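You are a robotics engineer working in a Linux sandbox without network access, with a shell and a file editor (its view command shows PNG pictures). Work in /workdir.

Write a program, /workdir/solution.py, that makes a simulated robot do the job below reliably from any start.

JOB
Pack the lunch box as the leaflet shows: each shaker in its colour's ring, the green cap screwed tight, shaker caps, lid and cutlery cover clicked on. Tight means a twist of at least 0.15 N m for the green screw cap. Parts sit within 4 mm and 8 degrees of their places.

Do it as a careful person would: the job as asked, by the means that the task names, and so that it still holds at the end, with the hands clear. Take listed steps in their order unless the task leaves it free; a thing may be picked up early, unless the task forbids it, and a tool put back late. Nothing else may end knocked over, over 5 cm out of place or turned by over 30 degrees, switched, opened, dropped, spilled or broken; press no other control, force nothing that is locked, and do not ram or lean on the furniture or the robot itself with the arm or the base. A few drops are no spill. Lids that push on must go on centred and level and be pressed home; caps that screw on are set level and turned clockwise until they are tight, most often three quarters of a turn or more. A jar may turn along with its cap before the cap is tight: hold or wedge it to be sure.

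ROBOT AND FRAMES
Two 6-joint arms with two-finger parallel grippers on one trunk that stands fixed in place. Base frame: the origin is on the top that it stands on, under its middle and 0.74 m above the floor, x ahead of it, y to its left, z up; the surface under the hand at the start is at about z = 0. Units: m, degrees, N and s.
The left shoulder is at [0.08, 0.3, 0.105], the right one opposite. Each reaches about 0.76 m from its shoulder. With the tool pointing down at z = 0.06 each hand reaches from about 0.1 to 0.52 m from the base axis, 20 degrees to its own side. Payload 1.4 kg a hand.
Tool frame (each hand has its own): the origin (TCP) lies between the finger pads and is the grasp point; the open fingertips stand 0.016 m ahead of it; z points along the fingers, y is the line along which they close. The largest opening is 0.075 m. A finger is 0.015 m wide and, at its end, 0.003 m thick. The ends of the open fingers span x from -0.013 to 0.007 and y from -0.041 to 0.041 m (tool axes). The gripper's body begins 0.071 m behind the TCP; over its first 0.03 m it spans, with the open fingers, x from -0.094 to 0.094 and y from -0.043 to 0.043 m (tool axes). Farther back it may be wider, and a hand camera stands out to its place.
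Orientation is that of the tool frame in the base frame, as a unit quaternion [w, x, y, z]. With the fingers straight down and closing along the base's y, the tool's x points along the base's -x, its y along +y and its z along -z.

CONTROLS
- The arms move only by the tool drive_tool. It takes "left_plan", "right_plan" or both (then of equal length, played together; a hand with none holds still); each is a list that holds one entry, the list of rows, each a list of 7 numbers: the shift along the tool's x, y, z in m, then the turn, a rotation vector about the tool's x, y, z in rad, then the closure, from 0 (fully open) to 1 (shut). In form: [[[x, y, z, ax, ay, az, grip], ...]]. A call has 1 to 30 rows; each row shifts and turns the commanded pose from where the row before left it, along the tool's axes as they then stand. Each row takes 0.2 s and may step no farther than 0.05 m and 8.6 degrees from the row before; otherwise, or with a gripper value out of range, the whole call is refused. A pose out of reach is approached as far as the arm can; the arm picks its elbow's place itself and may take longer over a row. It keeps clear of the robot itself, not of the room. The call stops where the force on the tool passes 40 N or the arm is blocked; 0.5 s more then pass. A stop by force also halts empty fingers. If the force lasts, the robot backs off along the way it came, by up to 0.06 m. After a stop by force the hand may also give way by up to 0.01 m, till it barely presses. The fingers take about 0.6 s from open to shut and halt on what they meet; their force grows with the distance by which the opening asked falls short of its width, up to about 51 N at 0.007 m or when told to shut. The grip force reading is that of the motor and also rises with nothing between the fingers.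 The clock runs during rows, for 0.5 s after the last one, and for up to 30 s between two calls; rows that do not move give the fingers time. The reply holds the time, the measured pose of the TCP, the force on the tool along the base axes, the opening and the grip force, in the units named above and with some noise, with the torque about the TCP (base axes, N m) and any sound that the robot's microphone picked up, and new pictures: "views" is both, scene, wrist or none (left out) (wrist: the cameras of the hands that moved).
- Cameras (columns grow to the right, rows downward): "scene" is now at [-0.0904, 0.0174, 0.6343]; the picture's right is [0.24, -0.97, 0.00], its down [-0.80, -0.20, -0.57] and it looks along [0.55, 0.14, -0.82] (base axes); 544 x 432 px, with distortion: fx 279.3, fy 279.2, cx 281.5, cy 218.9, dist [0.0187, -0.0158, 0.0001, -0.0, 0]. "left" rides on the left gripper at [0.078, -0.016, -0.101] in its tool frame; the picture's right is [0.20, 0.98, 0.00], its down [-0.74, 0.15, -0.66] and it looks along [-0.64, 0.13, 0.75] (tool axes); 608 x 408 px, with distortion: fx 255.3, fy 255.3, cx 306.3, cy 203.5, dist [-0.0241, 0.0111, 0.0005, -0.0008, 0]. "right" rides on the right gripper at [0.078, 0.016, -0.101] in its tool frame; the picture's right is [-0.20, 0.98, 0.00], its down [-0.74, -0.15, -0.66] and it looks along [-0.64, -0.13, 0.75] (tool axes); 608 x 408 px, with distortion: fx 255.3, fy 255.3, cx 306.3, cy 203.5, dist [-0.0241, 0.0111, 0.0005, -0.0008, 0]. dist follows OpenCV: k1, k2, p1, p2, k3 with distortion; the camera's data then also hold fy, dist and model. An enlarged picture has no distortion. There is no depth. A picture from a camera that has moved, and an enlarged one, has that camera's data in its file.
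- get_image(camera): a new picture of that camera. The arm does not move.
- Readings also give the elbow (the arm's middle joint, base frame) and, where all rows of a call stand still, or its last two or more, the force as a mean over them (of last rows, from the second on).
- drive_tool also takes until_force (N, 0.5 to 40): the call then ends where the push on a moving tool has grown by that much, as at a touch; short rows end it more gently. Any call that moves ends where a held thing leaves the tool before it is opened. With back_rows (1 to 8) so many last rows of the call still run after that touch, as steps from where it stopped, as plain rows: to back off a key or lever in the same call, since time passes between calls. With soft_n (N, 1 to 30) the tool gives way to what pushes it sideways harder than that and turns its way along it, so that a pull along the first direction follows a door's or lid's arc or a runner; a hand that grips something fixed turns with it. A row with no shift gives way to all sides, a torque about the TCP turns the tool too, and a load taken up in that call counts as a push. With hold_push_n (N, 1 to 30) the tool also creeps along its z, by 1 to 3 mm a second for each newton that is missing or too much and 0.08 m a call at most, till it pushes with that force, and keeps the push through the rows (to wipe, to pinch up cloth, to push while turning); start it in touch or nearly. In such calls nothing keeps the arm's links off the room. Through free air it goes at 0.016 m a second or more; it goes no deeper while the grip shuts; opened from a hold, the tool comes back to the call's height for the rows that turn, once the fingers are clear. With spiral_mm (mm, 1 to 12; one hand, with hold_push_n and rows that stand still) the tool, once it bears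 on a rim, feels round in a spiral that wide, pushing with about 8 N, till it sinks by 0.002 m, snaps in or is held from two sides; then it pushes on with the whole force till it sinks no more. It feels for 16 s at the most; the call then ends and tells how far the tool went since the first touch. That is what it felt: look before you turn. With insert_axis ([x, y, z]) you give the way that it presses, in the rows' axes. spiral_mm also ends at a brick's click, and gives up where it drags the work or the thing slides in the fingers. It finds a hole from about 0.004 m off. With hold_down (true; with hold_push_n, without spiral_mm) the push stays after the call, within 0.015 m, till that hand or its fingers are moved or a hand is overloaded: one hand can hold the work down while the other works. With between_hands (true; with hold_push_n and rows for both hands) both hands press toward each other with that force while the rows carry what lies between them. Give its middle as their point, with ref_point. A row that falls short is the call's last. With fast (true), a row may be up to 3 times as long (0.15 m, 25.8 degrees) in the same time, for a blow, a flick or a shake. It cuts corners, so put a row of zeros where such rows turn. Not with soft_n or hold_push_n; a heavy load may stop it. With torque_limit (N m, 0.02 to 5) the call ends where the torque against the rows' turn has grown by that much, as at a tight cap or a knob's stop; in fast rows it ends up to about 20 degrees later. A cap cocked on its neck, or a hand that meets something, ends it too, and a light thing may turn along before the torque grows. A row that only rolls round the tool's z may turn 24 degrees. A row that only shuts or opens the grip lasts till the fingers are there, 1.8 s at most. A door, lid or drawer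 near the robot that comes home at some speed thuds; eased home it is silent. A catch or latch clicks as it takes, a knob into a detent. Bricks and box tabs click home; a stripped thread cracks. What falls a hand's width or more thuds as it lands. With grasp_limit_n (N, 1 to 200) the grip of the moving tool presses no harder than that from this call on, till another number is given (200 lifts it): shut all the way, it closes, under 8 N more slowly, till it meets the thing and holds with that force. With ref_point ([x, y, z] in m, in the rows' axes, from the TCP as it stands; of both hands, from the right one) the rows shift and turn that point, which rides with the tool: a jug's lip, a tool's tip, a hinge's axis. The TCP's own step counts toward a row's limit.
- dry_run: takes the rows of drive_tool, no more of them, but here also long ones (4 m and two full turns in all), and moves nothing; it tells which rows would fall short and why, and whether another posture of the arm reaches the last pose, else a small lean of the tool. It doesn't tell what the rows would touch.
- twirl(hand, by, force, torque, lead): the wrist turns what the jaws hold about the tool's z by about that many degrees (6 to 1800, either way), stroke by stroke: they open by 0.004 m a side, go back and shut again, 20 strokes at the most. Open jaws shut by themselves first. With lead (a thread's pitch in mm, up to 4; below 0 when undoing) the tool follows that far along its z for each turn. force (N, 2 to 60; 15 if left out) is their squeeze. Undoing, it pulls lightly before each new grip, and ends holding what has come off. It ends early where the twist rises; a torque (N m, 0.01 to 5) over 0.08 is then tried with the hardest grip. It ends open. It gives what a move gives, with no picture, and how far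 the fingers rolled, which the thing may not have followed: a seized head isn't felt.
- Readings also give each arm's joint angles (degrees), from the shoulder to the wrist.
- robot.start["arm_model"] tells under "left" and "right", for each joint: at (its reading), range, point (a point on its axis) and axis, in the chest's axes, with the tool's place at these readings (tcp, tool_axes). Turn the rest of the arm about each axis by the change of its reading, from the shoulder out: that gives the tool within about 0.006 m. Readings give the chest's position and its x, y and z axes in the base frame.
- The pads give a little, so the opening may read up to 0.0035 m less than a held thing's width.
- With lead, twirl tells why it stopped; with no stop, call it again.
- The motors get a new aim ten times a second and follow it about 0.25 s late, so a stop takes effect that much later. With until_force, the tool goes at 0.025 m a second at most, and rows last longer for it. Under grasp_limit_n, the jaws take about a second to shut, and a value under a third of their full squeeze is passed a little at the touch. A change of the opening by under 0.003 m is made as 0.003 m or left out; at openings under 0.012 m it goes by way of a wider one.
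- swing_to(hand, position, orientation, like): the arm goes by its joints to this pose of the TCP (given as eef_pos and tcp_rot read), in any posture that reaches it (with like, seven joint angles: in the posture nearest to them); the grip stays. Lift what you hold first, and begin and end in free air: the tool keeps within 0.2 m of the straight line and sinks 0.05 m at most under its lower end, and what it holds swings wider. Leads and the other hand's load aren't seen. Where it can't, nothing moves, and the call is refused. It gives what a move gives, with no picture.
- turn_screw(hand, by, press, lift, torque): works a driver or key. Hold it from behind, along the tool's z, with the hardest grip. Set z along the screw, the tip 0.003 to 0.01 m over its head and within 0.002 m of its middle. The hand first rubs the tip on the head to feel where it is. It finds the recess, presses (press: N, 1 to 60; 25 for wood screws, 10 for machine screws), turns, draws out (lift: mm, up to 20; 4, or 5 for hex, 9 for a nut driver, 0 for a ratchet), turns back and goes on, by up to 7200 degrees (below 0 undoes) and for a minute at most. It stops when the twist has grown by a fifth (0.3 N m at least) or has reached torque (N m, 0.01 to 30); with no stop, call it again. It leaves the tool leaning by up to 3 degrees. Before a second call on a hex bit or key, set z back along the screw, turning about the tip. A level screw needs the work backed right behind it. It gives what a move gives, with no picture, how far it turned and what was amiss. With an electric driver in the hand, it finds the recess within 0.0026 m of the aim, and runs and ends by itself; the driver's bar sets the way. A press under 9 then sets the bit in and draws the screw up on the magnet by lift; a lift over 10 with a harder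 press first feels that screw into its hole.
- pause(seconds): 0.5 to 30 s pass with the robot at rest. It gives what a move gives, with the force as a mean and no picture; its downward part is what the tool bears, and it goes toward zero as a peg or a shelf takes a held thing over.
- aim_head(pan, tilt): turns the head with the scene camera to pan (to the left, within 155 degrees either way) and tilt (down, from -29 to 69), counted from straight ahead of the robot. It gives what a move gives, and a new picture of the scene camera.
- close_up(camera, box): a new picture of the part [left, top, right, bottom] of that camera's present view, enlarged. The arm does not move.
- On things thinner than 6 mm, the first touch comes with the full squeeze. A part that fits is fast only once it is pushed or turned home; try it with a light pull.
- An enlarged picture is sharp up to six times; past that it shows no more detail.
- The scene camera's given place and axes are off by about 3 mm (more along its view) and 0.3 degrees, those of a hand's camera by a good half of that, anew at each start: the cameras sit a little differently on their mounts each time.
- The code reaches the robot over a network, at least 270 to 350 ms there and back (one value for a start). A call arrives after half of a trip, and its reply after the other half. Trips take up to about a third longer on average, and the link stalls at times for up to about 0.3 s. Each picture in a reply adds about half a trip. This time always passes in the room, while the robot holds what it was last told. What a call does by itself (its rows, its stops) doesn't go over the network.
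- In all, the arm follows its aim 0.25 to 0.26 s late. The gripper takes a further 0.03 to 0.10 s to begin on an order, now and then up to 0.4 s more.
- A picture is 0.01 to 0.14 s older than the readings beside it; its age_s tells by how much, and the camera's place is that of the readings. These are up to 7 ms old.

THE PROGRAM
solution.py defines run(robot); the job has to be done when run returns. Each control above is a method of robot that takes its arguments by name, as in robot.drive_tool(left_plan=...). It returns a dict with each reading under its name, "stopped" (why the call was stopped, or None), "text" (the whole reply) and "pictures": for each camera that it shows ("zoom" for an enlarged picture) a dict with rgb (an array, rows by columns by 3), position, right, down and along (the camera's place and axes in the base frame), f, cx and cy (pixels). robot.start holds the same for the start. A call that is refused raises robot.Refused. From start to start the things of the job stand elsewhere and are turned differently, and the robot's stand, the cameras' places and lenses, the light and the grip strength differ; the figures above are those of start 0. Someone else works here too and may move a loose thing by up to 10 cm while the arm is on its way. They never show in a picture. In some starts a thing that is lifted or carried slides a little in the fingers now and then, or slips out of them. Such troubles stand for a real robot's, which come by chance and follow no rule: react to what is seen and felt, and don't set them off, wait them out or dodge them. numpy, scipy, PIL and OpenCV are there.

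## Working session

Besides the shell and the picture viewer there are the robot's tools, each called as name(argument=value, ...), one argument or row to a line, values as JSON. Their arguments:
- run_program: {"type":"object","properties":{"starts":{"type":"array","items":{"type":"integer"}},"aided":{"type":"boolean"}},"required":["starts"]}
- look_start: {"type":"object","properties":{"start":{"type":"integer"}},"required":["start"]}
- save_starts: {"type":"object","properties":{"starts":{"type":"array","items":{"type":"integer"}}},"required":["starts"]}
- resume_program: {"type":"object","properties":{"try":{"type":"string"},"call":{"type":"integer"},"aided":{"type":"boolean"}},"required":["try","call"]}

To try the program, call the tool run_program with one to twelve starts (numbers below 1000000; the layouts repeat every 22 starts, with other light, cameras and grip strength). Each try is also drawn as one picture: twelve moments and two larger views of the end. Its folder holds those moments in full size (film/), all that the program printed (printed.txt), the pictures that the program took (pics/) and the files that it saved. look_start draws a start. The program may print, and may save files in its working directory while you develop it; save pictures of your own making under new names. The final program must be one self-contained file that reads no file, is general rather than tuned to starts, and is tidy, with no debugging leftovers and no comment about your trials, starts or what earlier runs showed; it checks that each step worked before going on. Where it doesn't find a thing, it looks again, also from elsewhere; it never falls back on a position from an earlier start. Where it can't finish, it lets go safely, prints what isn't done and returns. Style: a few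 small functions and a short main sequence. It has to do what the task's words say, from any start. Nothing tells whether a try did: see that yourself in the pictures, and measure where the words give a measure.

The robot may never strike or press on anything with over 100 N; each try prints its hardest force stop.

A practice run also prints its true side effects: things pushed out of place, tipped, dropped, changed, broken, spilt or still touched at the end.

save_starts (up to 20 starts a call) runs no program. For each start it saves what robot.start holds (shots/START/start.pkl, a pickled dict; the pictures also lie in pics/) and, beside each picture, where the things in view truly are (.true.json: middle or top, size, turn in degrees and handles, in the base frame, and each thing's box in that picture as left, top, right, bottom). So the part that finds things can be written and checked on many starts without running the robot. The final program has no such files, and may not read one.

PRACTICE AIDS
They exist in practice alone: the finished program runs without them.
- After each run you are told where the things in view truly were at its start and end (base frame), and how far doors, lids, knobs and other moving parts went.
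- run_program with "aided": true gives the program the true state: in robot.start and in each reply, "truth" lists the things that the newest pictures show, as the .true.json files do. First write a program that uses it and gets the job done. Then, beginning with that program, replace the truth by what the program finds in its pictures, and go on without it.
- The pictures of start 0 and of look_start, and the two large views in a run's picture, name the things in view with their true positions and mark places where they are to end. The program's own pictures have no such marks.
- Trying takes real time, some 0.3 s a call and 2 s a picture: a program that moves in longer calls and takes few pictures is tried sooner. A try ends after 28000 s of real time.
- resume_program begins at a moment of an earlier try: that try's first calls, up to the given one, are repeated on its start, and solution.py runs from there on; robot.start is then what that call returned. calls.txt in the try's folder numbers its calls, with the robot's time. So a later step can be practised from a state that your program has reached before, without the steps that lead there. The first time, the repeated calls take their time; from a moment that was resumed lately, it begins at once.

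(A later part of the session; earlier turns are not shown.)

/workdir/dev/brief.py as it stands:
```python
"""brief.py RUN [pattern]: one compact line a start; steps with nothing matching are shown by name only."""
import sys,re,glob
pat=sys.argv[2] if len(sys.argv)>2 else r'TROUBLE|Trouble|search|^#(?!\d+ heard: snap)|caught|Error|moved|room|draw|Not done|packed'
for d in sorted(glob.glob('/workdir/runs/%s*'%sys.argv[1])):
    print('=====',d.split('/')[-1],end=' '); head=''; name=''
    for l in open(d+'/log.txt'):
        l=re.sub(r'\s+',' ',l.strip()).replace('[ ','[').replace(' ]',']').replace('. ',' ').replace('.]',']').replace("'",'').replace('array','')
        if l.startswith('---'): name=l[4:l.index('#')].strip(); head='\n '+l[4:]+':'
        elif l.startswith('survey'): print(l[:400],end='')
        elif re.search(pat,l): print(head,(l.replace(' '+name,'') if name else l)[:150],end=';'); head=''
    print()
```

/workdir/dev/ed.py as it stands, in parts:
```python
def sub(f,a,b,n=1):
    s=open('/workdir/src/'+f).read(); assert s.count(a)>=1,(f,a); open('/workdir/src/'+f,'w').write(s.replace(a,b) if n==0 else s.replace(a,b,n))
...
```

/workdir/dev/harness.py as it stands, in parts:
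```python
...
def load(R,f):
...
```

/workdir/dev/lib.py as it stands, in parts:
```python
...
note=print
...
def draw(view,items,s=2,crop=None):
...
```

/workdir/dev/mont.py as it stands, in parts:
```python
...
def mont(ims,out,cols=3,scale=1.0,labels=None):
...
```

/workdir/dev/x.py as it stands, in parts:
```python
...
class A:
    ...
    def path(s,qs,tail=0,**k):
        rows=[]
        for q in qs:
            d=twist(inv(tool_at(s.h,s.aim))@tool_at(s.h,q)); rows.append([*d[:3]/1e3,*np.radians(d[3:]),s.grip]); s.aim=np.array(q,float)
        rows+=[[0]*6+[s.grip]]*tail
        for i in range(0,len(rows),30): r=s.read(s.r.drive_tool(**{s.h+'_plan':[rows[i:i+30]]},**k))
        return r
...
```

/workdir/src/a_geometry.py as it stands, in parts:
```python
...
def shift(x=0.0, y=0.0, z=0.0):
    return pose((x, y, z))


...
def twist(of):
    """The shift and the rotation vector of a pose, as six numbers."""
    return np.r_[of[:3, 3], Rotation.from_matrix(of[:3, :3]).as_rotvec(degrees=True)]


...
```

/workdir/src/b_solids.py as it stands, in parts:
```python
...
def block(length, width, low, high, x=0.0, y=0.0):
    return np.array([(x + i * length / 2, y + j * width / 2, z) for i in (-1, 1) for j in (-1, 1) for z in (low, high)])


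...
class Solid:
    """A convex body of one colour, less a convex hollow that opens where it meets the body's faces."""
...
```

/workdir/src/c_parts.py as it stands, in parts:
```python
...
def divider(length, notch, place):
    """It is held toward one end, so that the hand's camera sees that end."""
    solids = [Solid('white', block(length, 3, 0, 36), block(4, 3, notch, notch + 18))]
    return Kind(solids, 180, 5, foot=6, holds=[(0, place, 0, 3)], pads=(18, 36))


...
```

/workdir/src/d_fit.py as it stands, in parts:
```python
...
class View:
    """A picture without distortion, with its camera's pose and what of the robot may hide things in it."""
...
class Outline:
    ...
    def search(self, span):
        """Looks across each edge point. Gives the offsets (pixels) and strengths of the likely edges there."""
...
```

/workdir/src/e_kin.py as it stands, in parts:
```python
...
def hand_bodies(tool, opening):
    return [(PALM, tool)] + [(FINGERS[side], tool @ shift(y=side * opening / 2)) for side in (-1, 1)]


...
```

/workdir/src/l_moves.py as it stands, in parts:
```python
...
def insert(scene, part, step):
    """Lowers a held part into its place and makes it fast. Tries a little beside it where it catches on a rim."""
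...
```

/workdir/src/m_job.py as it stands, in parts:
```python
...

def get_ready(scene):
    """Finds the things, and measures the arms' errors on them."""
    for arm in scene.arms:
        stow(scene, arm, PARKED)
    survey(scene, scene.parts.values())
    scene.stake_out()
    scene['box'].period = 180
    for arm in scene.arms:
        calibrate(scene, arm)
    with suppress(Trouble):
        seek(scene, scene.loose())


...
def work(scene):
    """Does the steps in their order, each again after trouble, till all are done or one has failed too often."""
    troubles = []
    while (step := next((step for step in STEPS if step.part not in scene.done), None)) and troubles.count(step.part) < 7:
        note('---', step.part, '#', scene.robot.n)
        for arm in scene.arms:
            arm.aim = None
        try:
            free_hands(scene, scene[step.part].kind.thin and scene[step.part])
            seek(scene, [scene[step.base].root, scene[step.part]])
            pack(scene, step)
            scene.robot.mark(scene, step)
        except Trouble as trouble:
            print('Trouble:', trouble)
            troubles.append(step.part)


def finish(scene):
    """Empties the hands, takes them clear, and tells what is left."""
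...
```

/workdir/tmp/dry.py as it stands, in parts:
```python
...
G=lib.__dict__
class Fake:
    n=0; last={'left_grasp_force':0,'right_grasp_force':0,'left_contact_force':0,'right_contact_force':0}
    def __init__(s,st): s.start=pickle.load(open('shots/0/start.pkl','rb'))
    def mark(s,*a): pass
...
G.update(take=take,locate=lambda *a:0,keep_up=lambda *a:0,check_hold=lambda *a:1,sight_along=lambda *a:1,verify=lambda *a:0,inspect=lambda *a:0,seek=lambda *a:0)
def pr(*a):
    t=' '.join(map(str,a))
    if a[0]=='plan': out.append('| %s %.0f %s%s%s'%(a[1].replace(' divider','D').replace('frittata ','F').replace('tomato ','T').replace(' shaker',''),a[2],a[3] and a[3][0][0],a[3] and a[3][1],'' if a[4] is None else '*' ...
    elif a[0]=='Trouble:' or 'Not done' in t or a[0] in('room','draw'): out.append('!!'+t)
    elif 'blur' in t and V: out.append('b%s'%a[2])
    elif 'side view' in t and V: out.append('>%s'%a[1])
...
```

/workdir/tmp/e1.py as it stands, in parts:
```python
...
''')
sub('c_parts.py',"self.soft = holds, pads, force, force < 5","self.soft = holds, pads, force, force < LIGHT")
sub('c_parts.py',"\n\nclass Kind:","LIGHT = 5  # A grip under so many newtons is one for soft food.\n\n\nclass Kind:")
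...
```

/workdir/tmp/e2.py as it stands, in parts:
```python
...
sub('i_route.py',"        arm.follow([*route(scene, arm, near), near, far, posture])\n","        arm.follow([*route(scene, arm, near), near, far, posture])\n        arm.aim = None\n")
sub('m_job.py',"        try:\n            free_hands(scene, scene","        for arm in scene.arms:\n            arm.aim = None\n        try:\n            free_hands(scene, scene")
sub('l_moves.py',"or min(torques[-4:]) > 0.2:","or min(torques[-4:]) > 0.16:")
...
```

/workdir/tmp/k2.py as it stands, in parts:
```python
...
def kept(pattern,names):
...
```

resume_program(
  try="025_start50",
  call=104,
  aided=true,
)

```text
start 50: the program ran to its end; ended at 431 s after 64 calls; force stops 0; side effects: none; picture: runs/026_start50/film.png
truly, at the start (base frame, m): lunch box middle [0.251, 0.362, 0.021], turned 132.0 degrees; long divider middle [0.483, 0.363, 0.024], turned -84.0 degrees; short divider middle [0.439, 0.358, 0.024], turned -84.0 degrees; ice pack middle [0.172, 0.15, 0.018], turned -169.0 degrees; frittata square middle [0.381, 0.096, 0.021], turned -40.0 degrees; frittata square middle [0.463, -0.032, 0.015], turned 157.0 degrees; orange tomato middle [0.469, 0.131, 0.018], turned 25.0 degrees; orange tomato middle [0.644, 0.079, 0.012], turned -162.0 degrees; orange tomato middle [0.425, 0.237, 0.012], turned -26.0 degrees; dressing pot middle [0.285, -0.048, 0.022], turned 94.0 degrees; salt shaker middle [0.063, 0.064, 0.022], turned 171.0 degrees; pepper shaker middle [0.124, -0.032, 0.022], turned -144.0 degrees; travel fork middle [0.416, 0.583, 0.016], turned -87.0 degrees; travel spoon middle [0.469, 0.586, 0.016], turned -87.0 degrees; green screw cap middle [0.332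, 0.19, 0.008], turned -88.0 degrees; white shaker cap middle [0.275, 0.078, 0.006], turned -115.0 degrees
truly, at the end (base frame, m): lunch box middle [0.249, 0.363, 0.021], turned 132.0 degrees; long divider middle [0.25, 0.363, 0.022], turned -48.0 degrees; short divider middle [0.25, 0.363, 0.022], turned -139.0 degrees; ice pack middle [0.172, 0.15, 0.018], turned -169.0 degrees; frittata square middle [0.381, 0.096, 0.021], turned -40.0 degrees; frittata square middle [0.463, -0.032, 0.015], turned 157.0 degrees; dressing pot middle [0.285, -0.048, 0.022], turned 94.0 degrees; salt shaker middle [0.063, 0.064, 0.022], turned 171.0 degrees; pepper shaker middle [0.124, -0.032, 0.022], turned -144.0 degrees; travel fork middle [0.416, 0.583, 0.016], turned -87.0 degrees; travel spoon middle [0.469, 0.586, 0.016], turned -87.0 degrees; green screw cap middle [0.332, 0.19, 0.008], turned -88.0 degrees; white shaker cap middle [0.275, 0.078, 0.006], turned -115.0 degrees; tomato dish middle [0.24, -0.765, 0.005], turned -90.0 degrees; serving platter middle [0.365, -0.49, 0.008], turned -90.0 degrees
calls 168 t 430.9 cpu 5 MB 133
```

```bash
cd /workdir; sed 's/  */ /g' runs/026_start50/log.txt | cut -c1-130 | grep -v blur; python3 dev/mont.py 4 0.5 $(ls runs/026_start50/fits/*divider* | tail -16 | awk 'NR%2==0')
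```

```text
--- long divider # 104
plan long divider 2.4 ('left', 12.0) None 2.1 0.2
 side view 0.85 [ -0. -0. 15. -4. -12. -40.]
 locate long divider 0.95 140 [-1.1 1.1 -0. -0. 0.1 0.5]
 grasp long divider [0.2 0.2 0.6 0.1 0.2 0. ] opening 2.1 3 53.0
 along long divider 0.98 260 -1.58 -0.11 [-1.5 0.3 0.4 0.6 -0.1 0. ]
 locate box 0.9 718 [ 1. -3.2 1.1 0.1 -0.2 0.2]
 along long divider 1.0 262 -0.0 0.06 [-0. -0.2 -0. -0.1 0. -0.1]
 at [ 1.1 0. 0.7 0.1 0.3 -0. ]
 at [-1.8 0.1 0. -0.1 -0.2 -0. ]
 at [-5.2 0.2 0.6 0.1 -1.3 0. ]
 at [ 0. -0.3 0.4 0. 0.1 0.1]
 down [-2. -1. 2.1 -0.1 0.7 -0.1]
 locate box 0.9 691 [ 0.9 0.6 0.3 0.1 -0.1 -0.2]
 verify long divider 1.0 112 [-0. -0. 0. -0.5 0.1 0. ]
 TRUE [ -0. 0. 4. 180.] tilt 0 top 40
== checkpoint long divider call 138 t 360.8 cpu 3
--- short divider # 138
plan short divider 5.6 ('left', 24.0) None 2.4 2.7
 locate short divider 0.81 212 [ 2.3 0.5 -0.4 -0. -0. 0.5]
 grasp short divider [ 1. 0.8 0.6 -0.2 0. -0.1] opening 2.1 3 58.3
 along short divider 0.68 120 1.17 -0.19 [ 1.1 0.4 -0. 0.3 0.1 0.3]
 locate box 0.73 673 [ 0.4 2. -0.3 0.4 0.1 -0.2]
 along short divider 0.95 151 0.51 0.05 [ 0.5 -0.3 -0.1 -0. 0. -0.3]
 at [ 0.6 0.1 -0.3 0.1 0.1 0.2]
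 at [-2.5 -0.1 -0.5 0. -0.9 -0.4]
 at [-5. -0.3 2.5 -0.3 -1.2 0. ]
 at [-0.7 0.6 0.6 0.1 -0.4 0.2]
 down [-2.1 0.7 0.4 0.3 0.7 -0.4]
 side view 0.72 [ -9. 49. 15. -16. -19. -79.]
 locate box 0.92 729 [-0.9 -0.6 -0.7 0.1 -0. 0.1]
 verify short divider 0.95 220 [-1.1 -0.4 -0. -0.2 0.8 -0.5]
 TRUE [-0.7 -0.7 4. 89. ] tilt 0 top 40
== checkpoint short divider call 167 t 424.2 cpu 5
The lunch box is packed.
```

View /workdir/tmp/a.png

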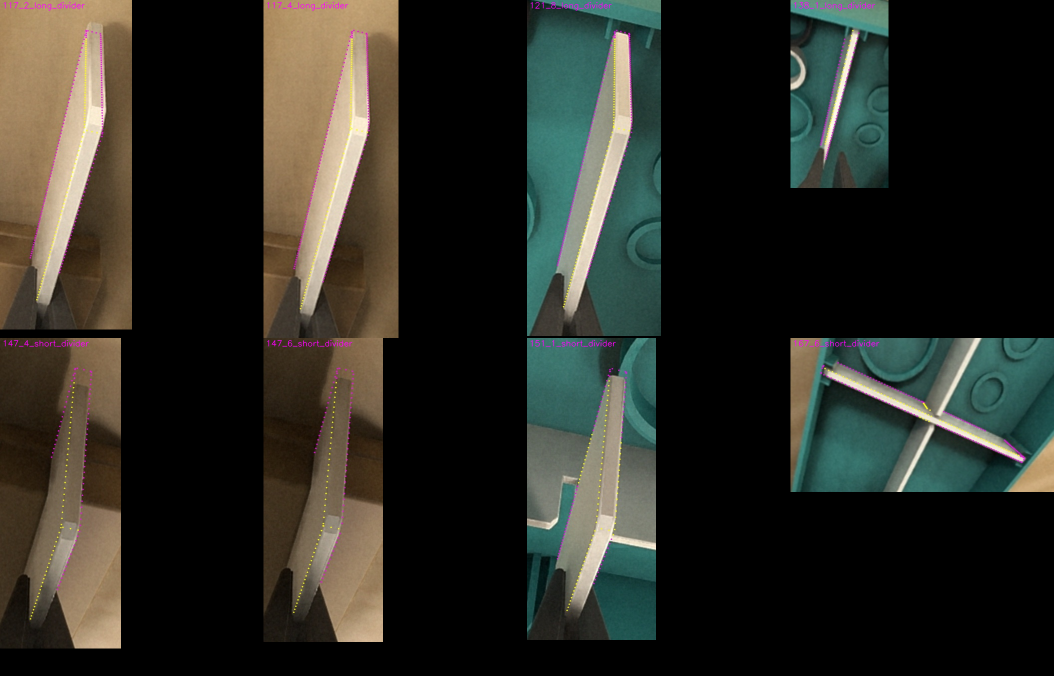

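```bash
cd /workdir; python3 dev/mont.py 4 1.5 $(ls runs/026_start50/fits/{117,121,147,151}*divider* | awk 'NR%3==0')
```

```text
(no output)
```

View /workdir/tmp/a.png

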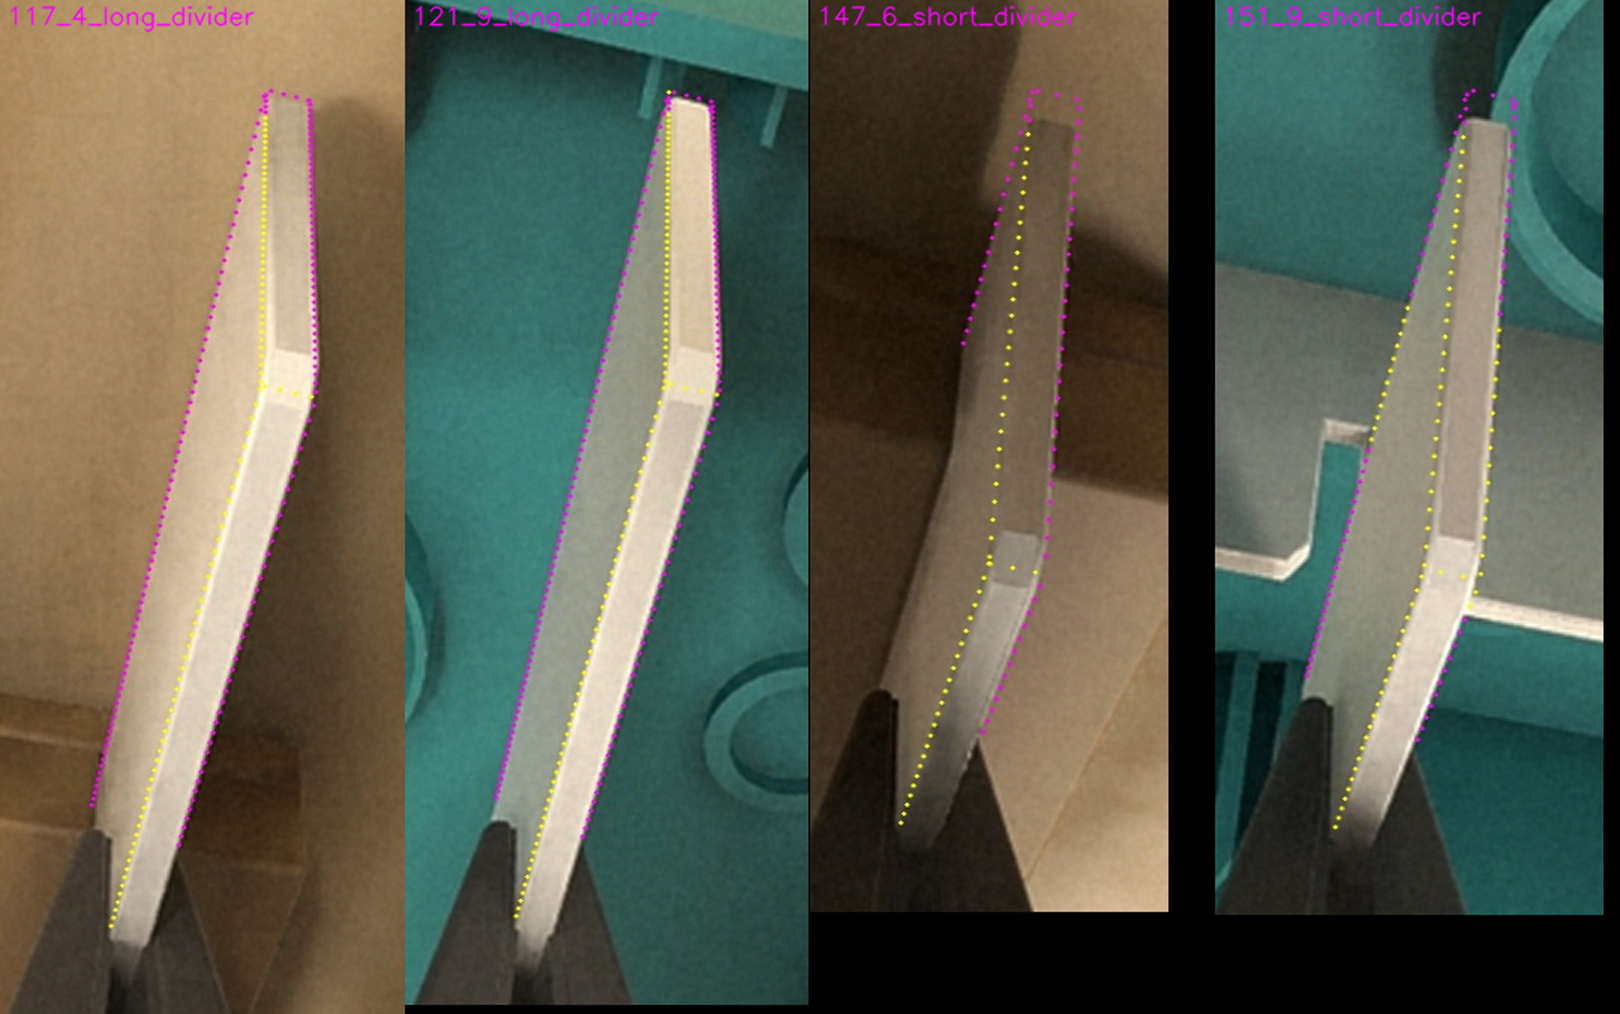

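```bash
cd /workdir; cat > tmp/dv2.py <<'EOF'
import sys; sys.path.insert(0,'/workdir/dev')
from sv import *
def V(k):
    v=View.__new__(View); v.__dict__=dict(k['view']); v.smooth=cv2.GaussianBlur(np.float32(v.rgb),(0,0),.7); v.screens=hand_bodies(k['tool'],v.opening); return v
ims=[]
for k in pickle.load(open('runs/026_start50/kept.pkl','rb')):
    L,notch=(219,18) if 'long' in k['name'] else (139,0); v=V(k); oth=[(THINGS[n].solids,at) for n,at in k['parts'].items() if n!=k['name']]
    for c in (1.5,2,2.5,3):
        S=[Solid('white',np.r_[block(L,3,c,36-c),block(L-2*c,3,0,36)],block(4,3,notch,notch+18))]; out=[]
        for dx in (-7,-3,0,3,7):
            at=k['pose']@shift(dx)
            for loose,span in (((0,1,0,.3,0,.5),4),((6,0,0,0,0,0),12),((1,.5,0,.3,0,.5),3)):
                f=Fit([v],S,at,loose,span,oth,k['pose']@shift(*k['hold'][0][:3,3])); at=f.pose
            out.append('%.1f/%.2f'%(twist(inv(k['pose'])@at)[0],f.score))
            if dx==0 and c==2: ims.append(draw(v,[(S,at)],3,30))
        print(k['n'],k['name'],c,' '.join(out))
mont(ims,'tmp/a.png',4,1)
EOF
python3 tmp/dv2.py
```

```text
117 long divider 1.5 -0.3/0.98 -0.3/0.98 -0.3/0.98 -0.3/0.98 -0.3/0.98
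117 long divider 2 -0.4/0.98 -0.4/0.98 -0.4/0.98 -0.4/0.98 -0.4/0.98
117 long divider 2.5 -0.6/0.98 -0.6/0.98 -0.5/0.98 -0.5/0.98 -0.6/0.98
117 long divider 3 -0.6/0.98 -0.6/0.98 -0.6/0.98 -0.6/0.98 -0.6/0.98
121 long divider 1.5 -0.4/1.00 -0.4/1.00 -0.3/1.00 -0.4/1.00 -0.4/1.00
121 long divider 2 -0.5/1.00 -0.5/1.00 -0.4/1.00 -0.5/1.00 -0.5/1.00
121 long divider 2.5 -0.6/1.00 -0.6/1.00 -0.6/1.00 -0.7/1.00 -0.7/1.00
121 long divider 3 -0.7/0.99 -0.7/0.99 -0.7/0.99 -0.7/0.99 -0.7/0.99
147 short divider 1.5 -2.1/0.65 -1.0/0.69 -0.0/0.72 0.7/0.74 0.4/0.71
147 short divider 2 -2.0/0.66 -0.6/0.69 -0.3/0.74 0.6/0.71 0.4/0.73
147 short divider 2.5 -2.9/0.64 -1.0/0.71 0.0/0.73 0.4/0.75 1.0/0.75
147 short divider 3 -2.9/0.65 -1.4/0.71 -0.2/0.73 0.6/0.73 1.6/0.73
151 short divider 1.5 -0.7/0.98 -0.1/0.98 0.1/0.99 0.2/0.99 0.2/0.99
151 short divider 2 -0.3/0.99 -0.3/0.99 -0.2/0.98 -0.1/0.99 -0.1/0.99
151 short divider 2.5 -0.5/0.99 -0.5/0.99 -0.4/0.99 -0.4/0.99 -0.4/0.98
151 short divider 3 -0.9/0.98 -0.8/0.99 -0.7/0.99 -0.4/0.99 -0.4/0.99
```

View /workdir/tmp/a.png

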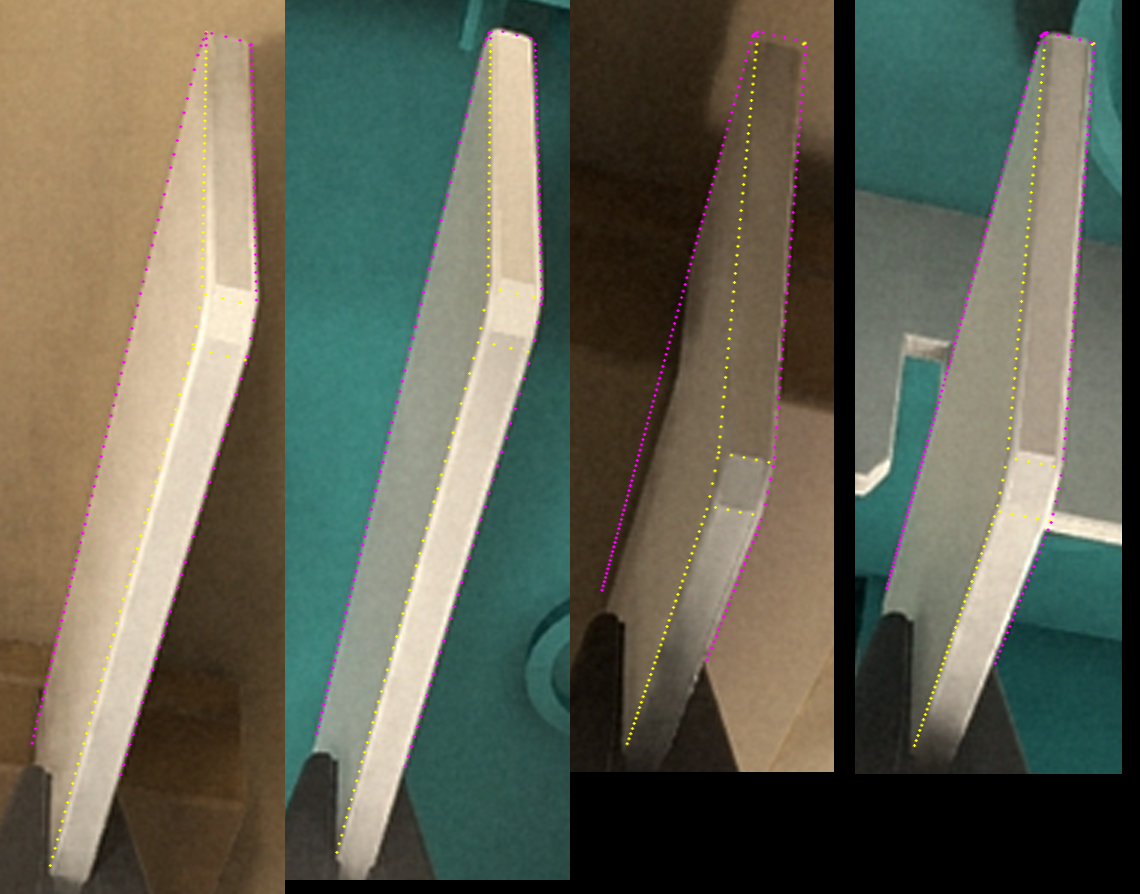

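```bash
cd /workdir; cat > tmp/e4.py <<'EOF'
import sys,re,glob; sys.path.insert(0,'/workdir/dev')
from ed import *
sub('c_parts.py',"Solid('white', block(length, 3, 0, 36), block(4","Solid('white', np.r_[block(length, 3, 2, 34), block(length - 4, 3, 0, 36)], block(4")
sub('m_job.py','''        except Trouble as trouble:
            print('Trouble:', trouble)
            troubles''','''        except (Trouble, ValueError, scene.robot.Refused) as trouble:
            note(*[] if isinstance(trouble, Trouble) else [__import__('traceback').format_exc()])
            print('Trouble:', trouble)
            troubles''')
sub('m_job.py','''        except Trouble as trouble:
            print('Trouble:', trouble)
    left''','''        except (Trouble, ValueError, scene.robot.Refused) as trouble:
            print('Trouble:', trouble)
    left''')
sub('m_job.py','''    get_ready(scene)
    work(scene)
    finish(scene)''','''    try:
        get_ready(scene)
        work(scene)
    except Exception as trouble:
        print('Trouble:', trouble)
    finish(scene)''')
EOF
python3 tmp/e4.py
cat > dev/build.py <<'EOF'
"""Joins src into one self-contained solution.py without the development notes."""
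import glob,re,sys
parts=[]
for f in sorted(glob.glob('/workdir/src/*.py')):
    parts.append(''.join(l for l in open(f) if not re.match(r'\s*(note\(|scene\.robot\.(keep|mark)\()',l)).strip('\n'))
s='\n\n\n'.join(parts)+'\n'; compile(s,'solution.py','exec')
assert not re.search(r'note\(|robot\.(last|n\b|keep|mark)|open\(',s)
open(sys.argv[1] if len(sys.argv)>1 else '/workdir/solution.py','w').write(s); print(len(s.splitlines()),'lines')
EOF
python3 dev/build.py tmp/built.py; sed -i 's/class Fake:/class Fake:\n    Refused=KeyError/; s/^def pr(\*a):/def pr(*a):\n    if not a: return/' tmp/dry.py; cp dev/wrapper.py solution.py
```

```text
1915 lines
```

run_program(
  starts=[31,34,36,40,74,39,101,55],
  aided=true,
)

```text
start 31: the program ran to its end; ended at 1654 s after 698 calls; force stops 0; side effects: none; picture: runs/027_start31/film.png
truly, at the start (base frame, m): lunch box middle [0.302, 0.268, 0.021], turned -90.0 degrees; long divider middle [0.459, 0.253, 0.024], turned -94.0 degrees; short divider middle [0.415, 0.256, 0.024], turned -94.0 degrees; ice pack middle [0.126, -0.133, 0.018], turned 95.0 degrees; frittata square middle [0.306, -0.04, 0.015], turned 69.0 degrees; frittata square middle [0.389, -0.046, 0.021], turned -124.0 degrees; orange tomato middle [0.475, 0.117, 0.012], turned 4.0 degrees; orange tomato middle [0.244, 0.095, 0.012], turned 142.0 degrees; orange tomato middle [0.278, -0.147, 0.012], turned -122.0 degrees; dressing pot middle [0.149, 0.156, 0.022], turned -137.0 degrees; salt shaker middle [0.092, 0.092, 0.022], turned -87.0 degrees; pepper shaker middle [0.619, 0.02, 0.022], turned -162.0 degrees; travel fork middle [0.401, 0.498, 0.016], turned -68.0 degrees; travel spoon middle [0.45, 0.517, 0.016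], turned -68.0 degrees; green screw cap middle [0.326, 0.059, 0.008], turned 21.0 degrees; white shaker cap middle [0.1, -0.023, 0.006], turned -53.0 degrees
truly, at the end (base frame, m): lunch box middle [0.299, 0.271, 0.021], turned -90.0 degrees; travel fork middle [0.285, 0.271, 0.063], turned -90.0 degrees; travel spoon middle [0.311, 0.27, 0.063], turned -90.0 degrees; lunch box lid middle [0.299, 0.271, 0.054], turned 90.0 degrees; cutlery cover middle [0.299, 0.271, 0.077], turned 90.0 degrees; frittata wedge middle [0.272, -0.38, 0.025], turned 0.0 degrees; serving platter middle [0.365, -0.59, 0.008], turned -90.0 degrees; frittata wedge middle [0.272, -0.3, 0.025], turned 0.0 degrees; frittata wedge middle [0.404, -0.38, 0.025], turned 180.0 degrees; cutlery rest middle [0.424, 0.51, 0.006], turned -68.0 degrees
truly, parts that move: green gift box right inner wall turns from 90 (shut) to 0 (open) degrees: 0 at the start, 0 to 0 on the way, 0 at the end
calls 698 t 1653.5 cpu 88 MB 295

start 34: the program ran to its end; ended at 1567 s after 677 calls; force stops 0; side effects: none; picture: runs/027_start34/film.png
truly, at the start (base frame, m): lunch box middle [0.242, 0.378, 0.021], turned -9.0 degrees; long divider middle [0.485, 0.383, 0.024], turned -99.0 degrees; short divider middle [0.442, 0.39, 0.024], turned -99.0 degrees; ice pack middle [0.217, -0.005, 0.018], turned -33.0 degrees; frittata square middle [0.221, 0.226, 0.015], turned -58.0 degrees; frittata square middle [0.356, 0.072, 0.019], turned -67.0 degrees; orange tomato middle [0.364, -0.004, 0.012], turned -135.0 degrees; orange tomato middle [0.612, 0.098, 0.012], turned 14.0 degrees; orange tomato middle [0.493, 0.15, 0.018], turned 133.0 degrees; dressing pot middle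 [0.364, 0.237, 0.022], turned 143.0 degrees; salt shaker middle [0.158, 0.138, 0.022], turned 127.0 degrees; pepper shaker middle [0.278, 0.117, 0.022], turned -14.0 degrees; travel fork middle [0.438, 0.587, 0.016], turned -73.0 degrees; travel spoon middle [0.489, 0.602, 0.016], turned -73.0 degrees; green screw cap middle [0.521, -0.003, 0.008], turned -158.0 degrees; white shaker cap middle [0.432, 0.273, 0.006], turned -43.0 degrees
truly, at the end (base frame, m): lunch box middle [0.266, 0.402, 0.021], turned -50.0 degrees; travel fork middle [0.256, 0.394, 0.063], turned -51.0 degrees; travel spoon middle [0.276, 0.41, 0.063], turned -50.0 degrees; lunch box lid middle [0.266, 0.402, 0.054], turned -50.0 degrees; cutlery cover middle [0.266, 0.402, 0.077], turned 130.0 degrees; tomato dish middle [0.24, -0.765, 0.005], turned -90.0 degrees; serving platter middle [0.365, -0.49, 0.008], turned -90.0 degrees
calls 677 t 1566.9 cpu 77 MB 293

start 36: the program ran to its end; ended at 1729 s after 742 calls; force stops 0; side effects: none; picture: runs/027_start36/film.png
truly, at the start (base frame, m): lunch box middle [0.251, 0.389, 0.021], turned -170.0 degrees; long divider middle [0.476, 0.361, 0.024], turned -92.0 degrees; short divider middle [0.432, 0.363, 0.024], turned -92.0 degrees; ice pack middle [0.244, 0.103, 0.018], turned -14.0 degrees; frittata square middle [0.161, 0.193, 0.015], turned -117.0 degrees; frittata square middle [0.422, 0.028, 0.019], turned 175.0 degrees; orange tomato middle [0.584, 0.02, 0.012], turned 90.0 degrees; orange tomato middle [0.291, -0.035, 0.012], turned 178.0 degrees; orange tomato middle [0.442, 0.134, 0.012], turned 8.0 degrees; dressing pot middle [0.075, 0.143, 0.022], turned -81.0 degrees; salt shaker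 middle [0.251, 0.027, 0.022], turned 155.0 degrees; pepper shaker middle [0.501, -0.02, 0.022], turned 151.0 degrees; travel fork middle [0.395, 0.579, 0.016], turned -98.0 degrees; travel spoon middle [0.448, 0.572, 0.016], turned -98.0 degrees; green screw cap middle [0.343, 0.241, 0.008], turned 146.0 degrees; white shaker cap middle [0.255, 0.206, 0.006], turned -10.0 degrees
truly, at the end (base frame, m): lunch box middle [0.271, 0.414, 0.021], turned 140.0 degrees; travel fork middle [0.279, 0.423, 0.063], turned 140.0 degrees; travel spoon middle [0.262, 0.403, 0.063], turned 140.0 degrees; lunch box lid middle [0.271, 0.414, 0.054], turned 140.0 degrees; cutlery cover middle [0.271, 0.414, 0.077], turned 141.0 degrees; cutlery rest middle [0.422, 0.578, 0.006], turned -98.0 degrees
calls 742 t 1728.6 cpu 79 MB 296

start 40: the program ran to its end; ended at 1717 s after 735 calls; force stops 0; side effects: none; picture: runs/027_start40/film.png
truly, at the start (base frame, m): lunch box middle [0.295, 0.193, 0.021], turned -92.0 degrees; long divider middle [0.489, 0.166, 0.024], turned -82.0 degrees; short divider middle [0.446, 0.16, 0.024], turned -82.0 degrees; ice pack middle [0.069, 0.138, 0.018], turned 163.0 degrees; frittata square middle [0.462, -0.159, 0.021], turned -57.0 degrees; frittata square middle [0.396, 0.026, 0.015], turned -103.0 degrees; orange tomato middle [0.074, -0.066, 0.012], turned 169.0 degrees; orange tomato middle [0.339, -0.24, 0.012], turned -149.0 degrees; orange tomato middle [0.392, -0.168, 0.018], turned -160.0 degrees; dressing pot middle [0.294, -0.132, 0.022], turned -131.0 degrees; salt shaker middle [0.178, -0.065, 0.022], turned -109.0 degrees; pepper shaker middle [0.098, -0.129, 0.022], turned -171.0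 degrees; travel fork middle [0.415, 0.422, 0.016], turned -95.0 degrees; travel spoon middle [0.468, 0.418, 0.016], turned -95.0 degrees; green screw cap middle [0.182, -0.207, 0.008], turned -3.0 degrees; white shaker cap middle [0.464, -0.25, 0.006], turned -19.0 degrees
truly, at the end (base frame, m): lunch box middle [0.276, 0.193, 0.021], turned -93.0 degrees; travel fork middle [0.263, 0.193, 0.063], turned -93.0 degrees; travel spoon middle [0.29, 0.192, 0.063], turned -93.0 degrees; lunch box lid middle [0.276, 0.193, 0.054], turned -93.0 degrees; cutlery cover middle [0.276, 0.193, 0.077], turned -92.0 degrees; frittata wedge middle [0.272, -0.48, 0.025], turned 0.0 degrees; frittata wedge middle [0.272, -0.4, 0.025], turned 0.0 degrees; frittata wedge middle [0.404, -0.48, 0.025], turned 180.0 degrees; frittata board middle [0.338, -0.4, 0.006], turned -90.0 degrees; frittata wedge middle [0.272, -0.32, 0.025], turned 0.0 degrees; pepper tin middle [0.16, 0.845, 0.009], turned 4.0 degrees; serving platter middle [0.365, -0.69, 0.008], turned -90.0 degrees; frittata wedge middle [0.404, -0.4, 0.025], turned 180.0 degrees
calls 735 t 1716.5 cpu 92 MB 295

start 74: the program ran to its end; ended at 1560 s after 669 calls; force stops 0; side effects: none; picture: runs/027_start74/film.png
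truly, at the start (base frame, m): lunch box middle [0.312, 0.055, 0.021], turned -90.0 degrees; long divider middle [0.486, 0.061, 0.024], turned -88.0 degrees; short divider middle [0.442, 0.06, 0.024], turned -88.0 degrees; ice pack middle [0.592, -0.343, 0.018], turned -111.0 degrees; frittata square middle [0.387, -0.344, 0.015], turned 108.0 degrees; frittata square middle [0.273, -0.116, 0.015], turned 112.0 degrees; orange tomato middle [0.484, -0.314, 0.012], turned -17.0 degrees; orange tomato middle [0.326, -0.242, 0.012], turned 84.0 degrees; orange tomato middle [0.224, -0.197, 0.012], turned 118.0 degrees; dressing pot middle [0.175, 0.123, 0.022], turned -97.0 degrees; salt shaker middle [0.186, -0.111, 0.022], turned 106.0 degrees; pepper shaker middle [0.249, -0.264, 0.022], turned -56.0 degrees; travel fork middle [0.43, 0.309, 0.016], turned -99.0 degrees; travel spoon middle [0.482, 0.301, 0.016], turned -99.0 degrees; green screw cap middle [0.255, -0.335, 0.008], turned 165.0 degrees; white shaker cap middle [0.175, -0.171, 0.006], turned 20.0 degrees
truly, at the end (base frame, m): lunch box middle [0.31, 0.055, 0.021], turned -90.0 degrees; travel fork middle [0.296, 0.056, 0.063], turned -91.0 degrees; travel spoon middle [0.322, 0.055, 0.063], turned -91.0 degrees; lunch box lid middle [0.31, 0.055, 0.054], turned -90.0 degrees; cutlery cover middle [0.31, 0.055, 0.077], turned 90.0 degrees; pepper tin middle [0.16, 0.745, 0.009], turned 4.0 degrees; frittata wedge middle [0.272, -0.42, 0.025], turned 0.0 degrees; frittata board middle [0.338, -0.5, 0.006], turned -90.0 degrees; frittata wedge middle [0.404, -0.58, 0.025], turned 180.0 degrees; frittata wedge middle [0.404, -0.5, 0.025], turned 180.0 degrees; frittata wedge middle [0.404, -0.42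, 0.025], turned 180.0 degrees
calls 669 t 1560.1 cpu 78 MB 271

start 39: the program ran to its end; ended at 1626 s after 728 calls; force stops 2, the hardest at 42 N; side effects: none; picture: runs/027_start39/film.png
truly, at the start (base frame, m): lunch box middle [0.301, 0.306, 0.021], turned -88.0 degrees; long divider middle [0.479, 0.322, 0.024], turned -102.0 degrees; short divider middle [0.436, 0.331, 0.024], turned -102.0 degrees; ice pack middle [0.136, 0.162, 0.018], turned 180.0 degrees; frittata square middle [0.431, 0.159, 0.019], turned 36.0 degrees; frittata square middle [0.567, 0.01, 0.015], turned 27.0 degrees; orange tomato middle [0.454, 0.053, 0.012], turned -82.0 degrees; orange tomato middle [0.414, -0.036, 0.012], turned 23.0 degrees; orange tomato middle [0.298, -0.058, 0.012], turned -88.0 degrees; dressing pot middle [0.281, 0.114, 0.022], turned -131.0 degrees; salt shaker middle [0.133, -0.076, 0.022], turned -55.0 degrees; pepper shaker middle [0.27, 0.009, 0.022], turned -27.0 degrees; travel fork middle [0.427, 0.54, 0.016], turned -92.0 degrees; travel spoon middle [0.479, 0.538, 0.016], turned -92.0 degrees; white shaker cap middle [0.63, 0.024, 0.006], turned -155.0 degrees; black shaker cap middle [0.202, 0.014, 0.006], turned 26.0 degrees
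truly, at the end (base frame, m): lunch box middle [0.292, 0.309, 0.021], turned -88.0 degrees; travel fork middle [0.279, 0.308, 0.063], turned -89.0 degrees; travel spoon middle [0.306, 0.31, 0.063], turned -88.0 degrees; lunch box lid middle [0.292, 0.309, 0.054], turned -88.0 degrees; cutlery cover middle [0.292, 0.309, 0.077], turned -88.0 degrees; serving platter middle [0.365, -0.54, 0.008], turned -90.0 degrees; frittata wedge middle [0.272, -0.33, 0.025], turned 0.0 degrees; tomato dish middle [0.24, -0.815, 0.005], turned -90.0 degrees
calls 728 t 1625.6 cpu 79 MB 294

start 101: the program ran to its end; ended at 2141 s after 931 calls; force stops 0; side effects: none; picture: runs/027_start101/film.png
truly, at the start (base frame, m): lunch box middle [0.195, 0.459, 0.021], turned -94.0 degrees; long divider middle [0.489, 0.422, 0.024], turned -83.0 degrees; short divider middle [0.445, 0.416, 0.024], turned -83.0 degrees; ice pack middle [0.589, 0.123, 0.018], turned 92.0 degrees; frittata square middle [0.37, 0.3, 0.021], turned -44.0 degrees; frittata square middle [0.403, 0.111, 0.015], turned -163.0 degrees; orange tomato middle [0.319, 0.191, 0.012], turned 17.0 degrees; orange tomato middle [0.39, 0.204, 0.018], turned -67.0 degrees; orange tomato middle [0.229, 0.082, 0.012], turned 163.0 degrees; dressing pot middle [0.256, 0.214, 0.022], turned -126.0 degrees; salt shaker middle [0.18, 0.051, 0.022], turned 51.0 degrees; pepper shaker middle [0.252, 0.286, 0.022], turned 22.0 degrees; travel fork middle [0.365, 0.674, 0.016], turned -118.0 degrees; travel spoon middle [0.412, 0.65, 0.016], turned -118.0 degrees; green screw cap middle [0.072, 0.13, 0.008], turned -111.0 degrees; white shaker cap middle [0.313, 0.457, 0.006], turned -139.0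 degrees
truly, at the end (base frame, m): lunch box middle [0.167, 0.515, 0.021], turned -47.0 degrees; travel fork middle [0.159, 0.506, 0.063], turned -47.0 degrees; travel spoon middle [0.178, 0.524, 0.063], turned -47.0 degrees; lunch box lid middle [0.167, 0.515, 0.054], turned 133.0 degrees; cutlery cover middle [0.167, 0.515, 0.077], turned 133.0 degrees; cutlery rest middle [0.39, 0.664, 0.006], turned -118.0 degrees
calls 931 t 2140.6 cpu 101 MB 271

start 55: the program ran to its end; ended at 1030 s after 447 calls; force stops 0; side effects: none; picture: runs/027_start55/film.png
truly, at the start (base frame, m): lunch box middle [0.305, 0.039, 0.021], turned -93.0 degrees; long divider middle [0.492, 0.08, 0.024], turned -85.0 degrees; short divider middle [0.448, 0.076, 0.024], turned -85.0 degrees; ice pack middle [0.13, -0.087, 0.018], turned 91.0 degrees; frittata square middle [0.233, -0.154, 0.015], turned 39.0 degrees; frittata square middle [0.371, -0.177, 0.021], turned 88.0 degrees; orange tomato middle [0.616, -0.272, 0.012], turned 40.0 degrees; orange tomato middle [0.286, -0.221, 0.012], turned 77.0 degrees; orange tomato middle [0.418, -0.24, 0.018], turned 146.0 degrees; dressing pot middle [0.152, 0.072, 0.022], turned 98.0 degrees; salt shaker middle [0.315, -0.134, 0.022], turned 76.0 degrees; pepper shaker middle [0.55, -0.279, 0.022], turned -56.0 degrees; travel fork middle [0.429, 0.279, 0.016], turned -92.0 degrees; travel spoon middle [0.482, 0.278, 0.016], turned -92.0 degrees; green screw cap middle [0.202, -0.31, 0.008], turned 2.0 degrees; white shaker cap middle [0.269, -0.321, 0.006], turned 24.0 degrees
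truly, at the end (base frame, m): lunch box middle [0.306, 0.04, 0.021], turned -92.0 degrees; long divider middle [0.306, 0.04, 0.022], turned -92.0 degrees; short divider middle [0.306, 0.04, 0.022], turned -2.0 degrees; ice pack middle [0.13, -0.087, 0.018], turned 91.0 degrees; frittata square middle [0.233, -0.154, 0.015], turned 39.0 degrees; frittata square middle [0.338, -0.045, 0.029], turned 178.0 degrees; orange tomato middle [0.616, -0.272, 0.012], turned 40.0 degrees; orange tomato middle [0.286, -0.221, 0.012], turned 77.0 degrees; orange tomato middle [0.418, -0.24, 0.018], turned 146.0 degrees; dressing pot middle [0.152, 0.072, 0.022], turned 98.0 degrees; salt shaker middle [0.315, -0.134, 0.022], turned 76.0 degrees; pepper shaker middle [0.55, -0.279, 0.022], turned -56.0 degrees; green screw cap middle [0.202, -0.31, 0.008], turned 2.0 degrees; white shaker cap middle [0.269, -0.321, 0.006], turned 24.0 degrees; black shaker cap middle [0.483, -0.316, 0.006], turned 97.0 degrees; frittata wedge middle [0.272, -0.58, 0.025], turned 0.0 degrees
calls 447 t 1029.7 cpu 55 MB 287
```

```bash
cd /workdir; cp -r src tmp/src_027; python3 dev/brief.py 027 | cut -c1-520
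```

```text
===== 027_start101 survey (([-3.2, -3.8]), {ice pack: ([-8., 2., -0., 1])})
 long divider # 85: room [-60 -36 -2 0 0 50] [77 0] left 0;
 ice pack # 201: Trouble: the left hand cannot get there with the;
 ice pack # 205: Trouble: the does not sit right;
 lid # 553: Trouble: the ice pack does not sit right;
 ice pack # 570: Trouble: the fingers missed the;
 ice pack # 582: Trouble: the has slipped out;
 ice pack # 593: Trouble: not found:;
 cover # 855: draw 5.75 [-47 54 56 24 91 -89] [466 806 55] [-99 -49]; draw 5.75 [-45 61 43 30 91 -89] [495 806 56] [-100 -45]; Trouble: the left hand cannot get there with the;
 cover # 891: The lunch box is packed.;
===== 027_start31 survey (([3.2, -2.1]), {tomato 3: ([1., -0., 5., 0])})
 cover # 656: The lunch box is packed.;
===== 027_start34 survey (([-1 , 2.2]), {lid: ([-5., -8., 0., -0]), tomato 3: ([-0., 1., 5., 0])})
 long divider # 84: room [24 36 -0 0 -0 -40] [79 0] left 0;
 frittata 2 # 182: Trouble: the fingers missed the;
 frittata 2 # 200: moved 0.01 [-16.8 64.4 1.6 2.6 6.8 -6.3];
 spoon # 568: Trouble: the left hand cannot get there with the;
 cover # 641: The lunch box is packed.;
===== 027_start36 survey (([2.5, 4.5]), {lid: ([-4., 1., -0., -0]), tomato 2: ([2., 1., -5., 0])})
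 long divider # 87: room [-24 -24 -0 0 -0 -50] [78 0] left 0;
 frittata 1 # 164: search 0.06 445 [27.5 -47.4 -1.3 0.7 -0.6 1];
 pot # 375: search box 0.65 517 [0.2 -0 -0 -0.2 0.5 -0.1];
 cover # 639: caught [-0.2 -1 5.6 0.8 0.2 -0.1]; Trouble: the has slipped in the fingers;
 cover # 681: caught [-1.6 -1.5 3.5 -0.2 0.6 0.2]; The lunch box is packed.;
===== 027_start39 survey (([-3.8, -2.4]), {frittata 1: ([1., 1., -7., -1]), tomato 2: ([0., -0., -4., 0]), white cap: ([-5., -6., -0., 0])})
 frittata 1 # 142: moved 0.35 [-1.7 -15.1 6.7 -0 -0 4.6]; moved white cap 0.19 [11.7 2.6 0.1 -0 -0 -0]; Trouble: the does not sit right;
 frittata 1 # 171: #180 STOP stopped in row 3 (left hand): the held thing left the tool; the commanded pose is now the measured one;
 tomato 3 # 291: search box 0.61 627 [1.2 0.6 -0 0.1 0.6 0];
 cover # 640: #679 STOP stopped in row 1 (left hand): the force on the tool passed its limit at 42 N (the readings are from after the stop); the commanded pose is n; caught [-0.2 0.6 5.2 0.8 0.4 0.7]; caught [-0.2 -0.1 3.3 0.4 0.5 0.2]; #711 STOP stopped in row 1 (left hand): the force on the tool passed its limit at 41 N (the readings are from after the stop); the commanded pose is n; caught [0.6 0.5 4.8 1.1 0.3 0.8]; The lunch box is packed.;
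===== 027_start40 survey (([-1.3, 0.9]), {ice pack: ([-5., 2., 0., 0]), frittata 2: ([2., 1., -4., -0]), pepper shaker: ([0., -5., 0., 0]), spoon: ([-1., 3., -6., -0]), fork: ([-1., 3., -5., -0])})
 long divider # 84: caught [-4.1 0 21.1 0.8 -0.4 -0.2]; search box 0.59 515 [6.7 -6.3 -0 0.1 0 -0.6];
 frittata 2 # 190: #203 STOP stopped in row 3 (right hand): the held thing left the tool; the commanded pose is now the measured one; #206 STOP stopped in row 5 (right hand): the held thing left the tool; the commanded pose is now the measured one;
 green cap # 514: search box 0.64 489 [3.3 -0.4 -0 0.9 -0.1 -0.3];
 cover # 688: draw 4.354891368505282 [-23 42 67 43 93 -87] [542 573 53] [-96 -54]; The lunch box is packed.;
===== 027_start55 survey (([7.9, -3.3]), {box: ([2., 1., 0., 180])})
 long divider # 90: search box 0.45 700 [2.8 -0.1 0 0 -0 0.5];
 short divider # 121: search box 0.51 760 [-2.3 -1.4 -0 -0.2 -0.1 0.6]; moved box 0.34 [0.1 -1.1 0 -0.6 -0.2 -0.2]; search box 0.36 765 [-0 -0 -0 -0 -0 0]; Trouble: the box is not where it was;
 frittata 1 # 147: #182 STOP stopped in row 3 (right hand): the held thing left the tool; the commanded pose is now the measured one; #192 STOP stopped in row 1 (right hand): the held thing left the tool; the commanded pose is now the measured one; #196 STOP stopped in row 1 (right hand): the held thing left the tool; the commanded pose is now the measured one; search box 0.61 427 [82.9 -1.1 -0.3 -1.4 0.2 -0.8]; Trouble: the does not sit right;
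 frittata 1 # 204: Trouble: the does not sit right;
 frittata 1 # 231: caught [-2.7 -3.1 7.7 0.1 0.4 0.2]; caught [-0.2 -1.8 10.4 0.5 -0.8 0]; caught [0.7 -1.1 11.3 0.7 -0.5 -0.1]; caught [-0.6 -2 12 0.1 0.4 0.1]; Trouble: the does not go into its place;
 frittata 1 # 296: caught [-0.7 0.6 7.6 -0.7 0.5 -0.2]; caught [-0.7 -0.1 5.6 -0.6 0.5 -0.1]; caught [0.4 -0.1 6.6 -0.7 0.3 -0.1]; caught [0.3 -0.8 6.4 -0.8 0.2 -0.1]; Trouble: the does not go into its place;
 frittata 1 # 364: Trouble: the does not sit right;
 frittata 1 # 397: Trouble: the does not sit right;
 frittata 1 # 422: Trouble: the does not sit right; Not done:, frittata 2, ice pack, tomato 1, tomato 2, tomato 3, pepper shaker, salt shaker, pot, black cap, white cap, green cap, lid, spoon, fork, cov;
===== 027_start74 survey (([4.6, 1.5]), {tomato 3: ([0., -0., -4., 0])})
 frittata 2 # 173: #181 STOP stopped in row 3 (right hand): the held thing left the tool; the commanded pose is now the measured one;
 cover # 632: The lunch box is packed.;
```

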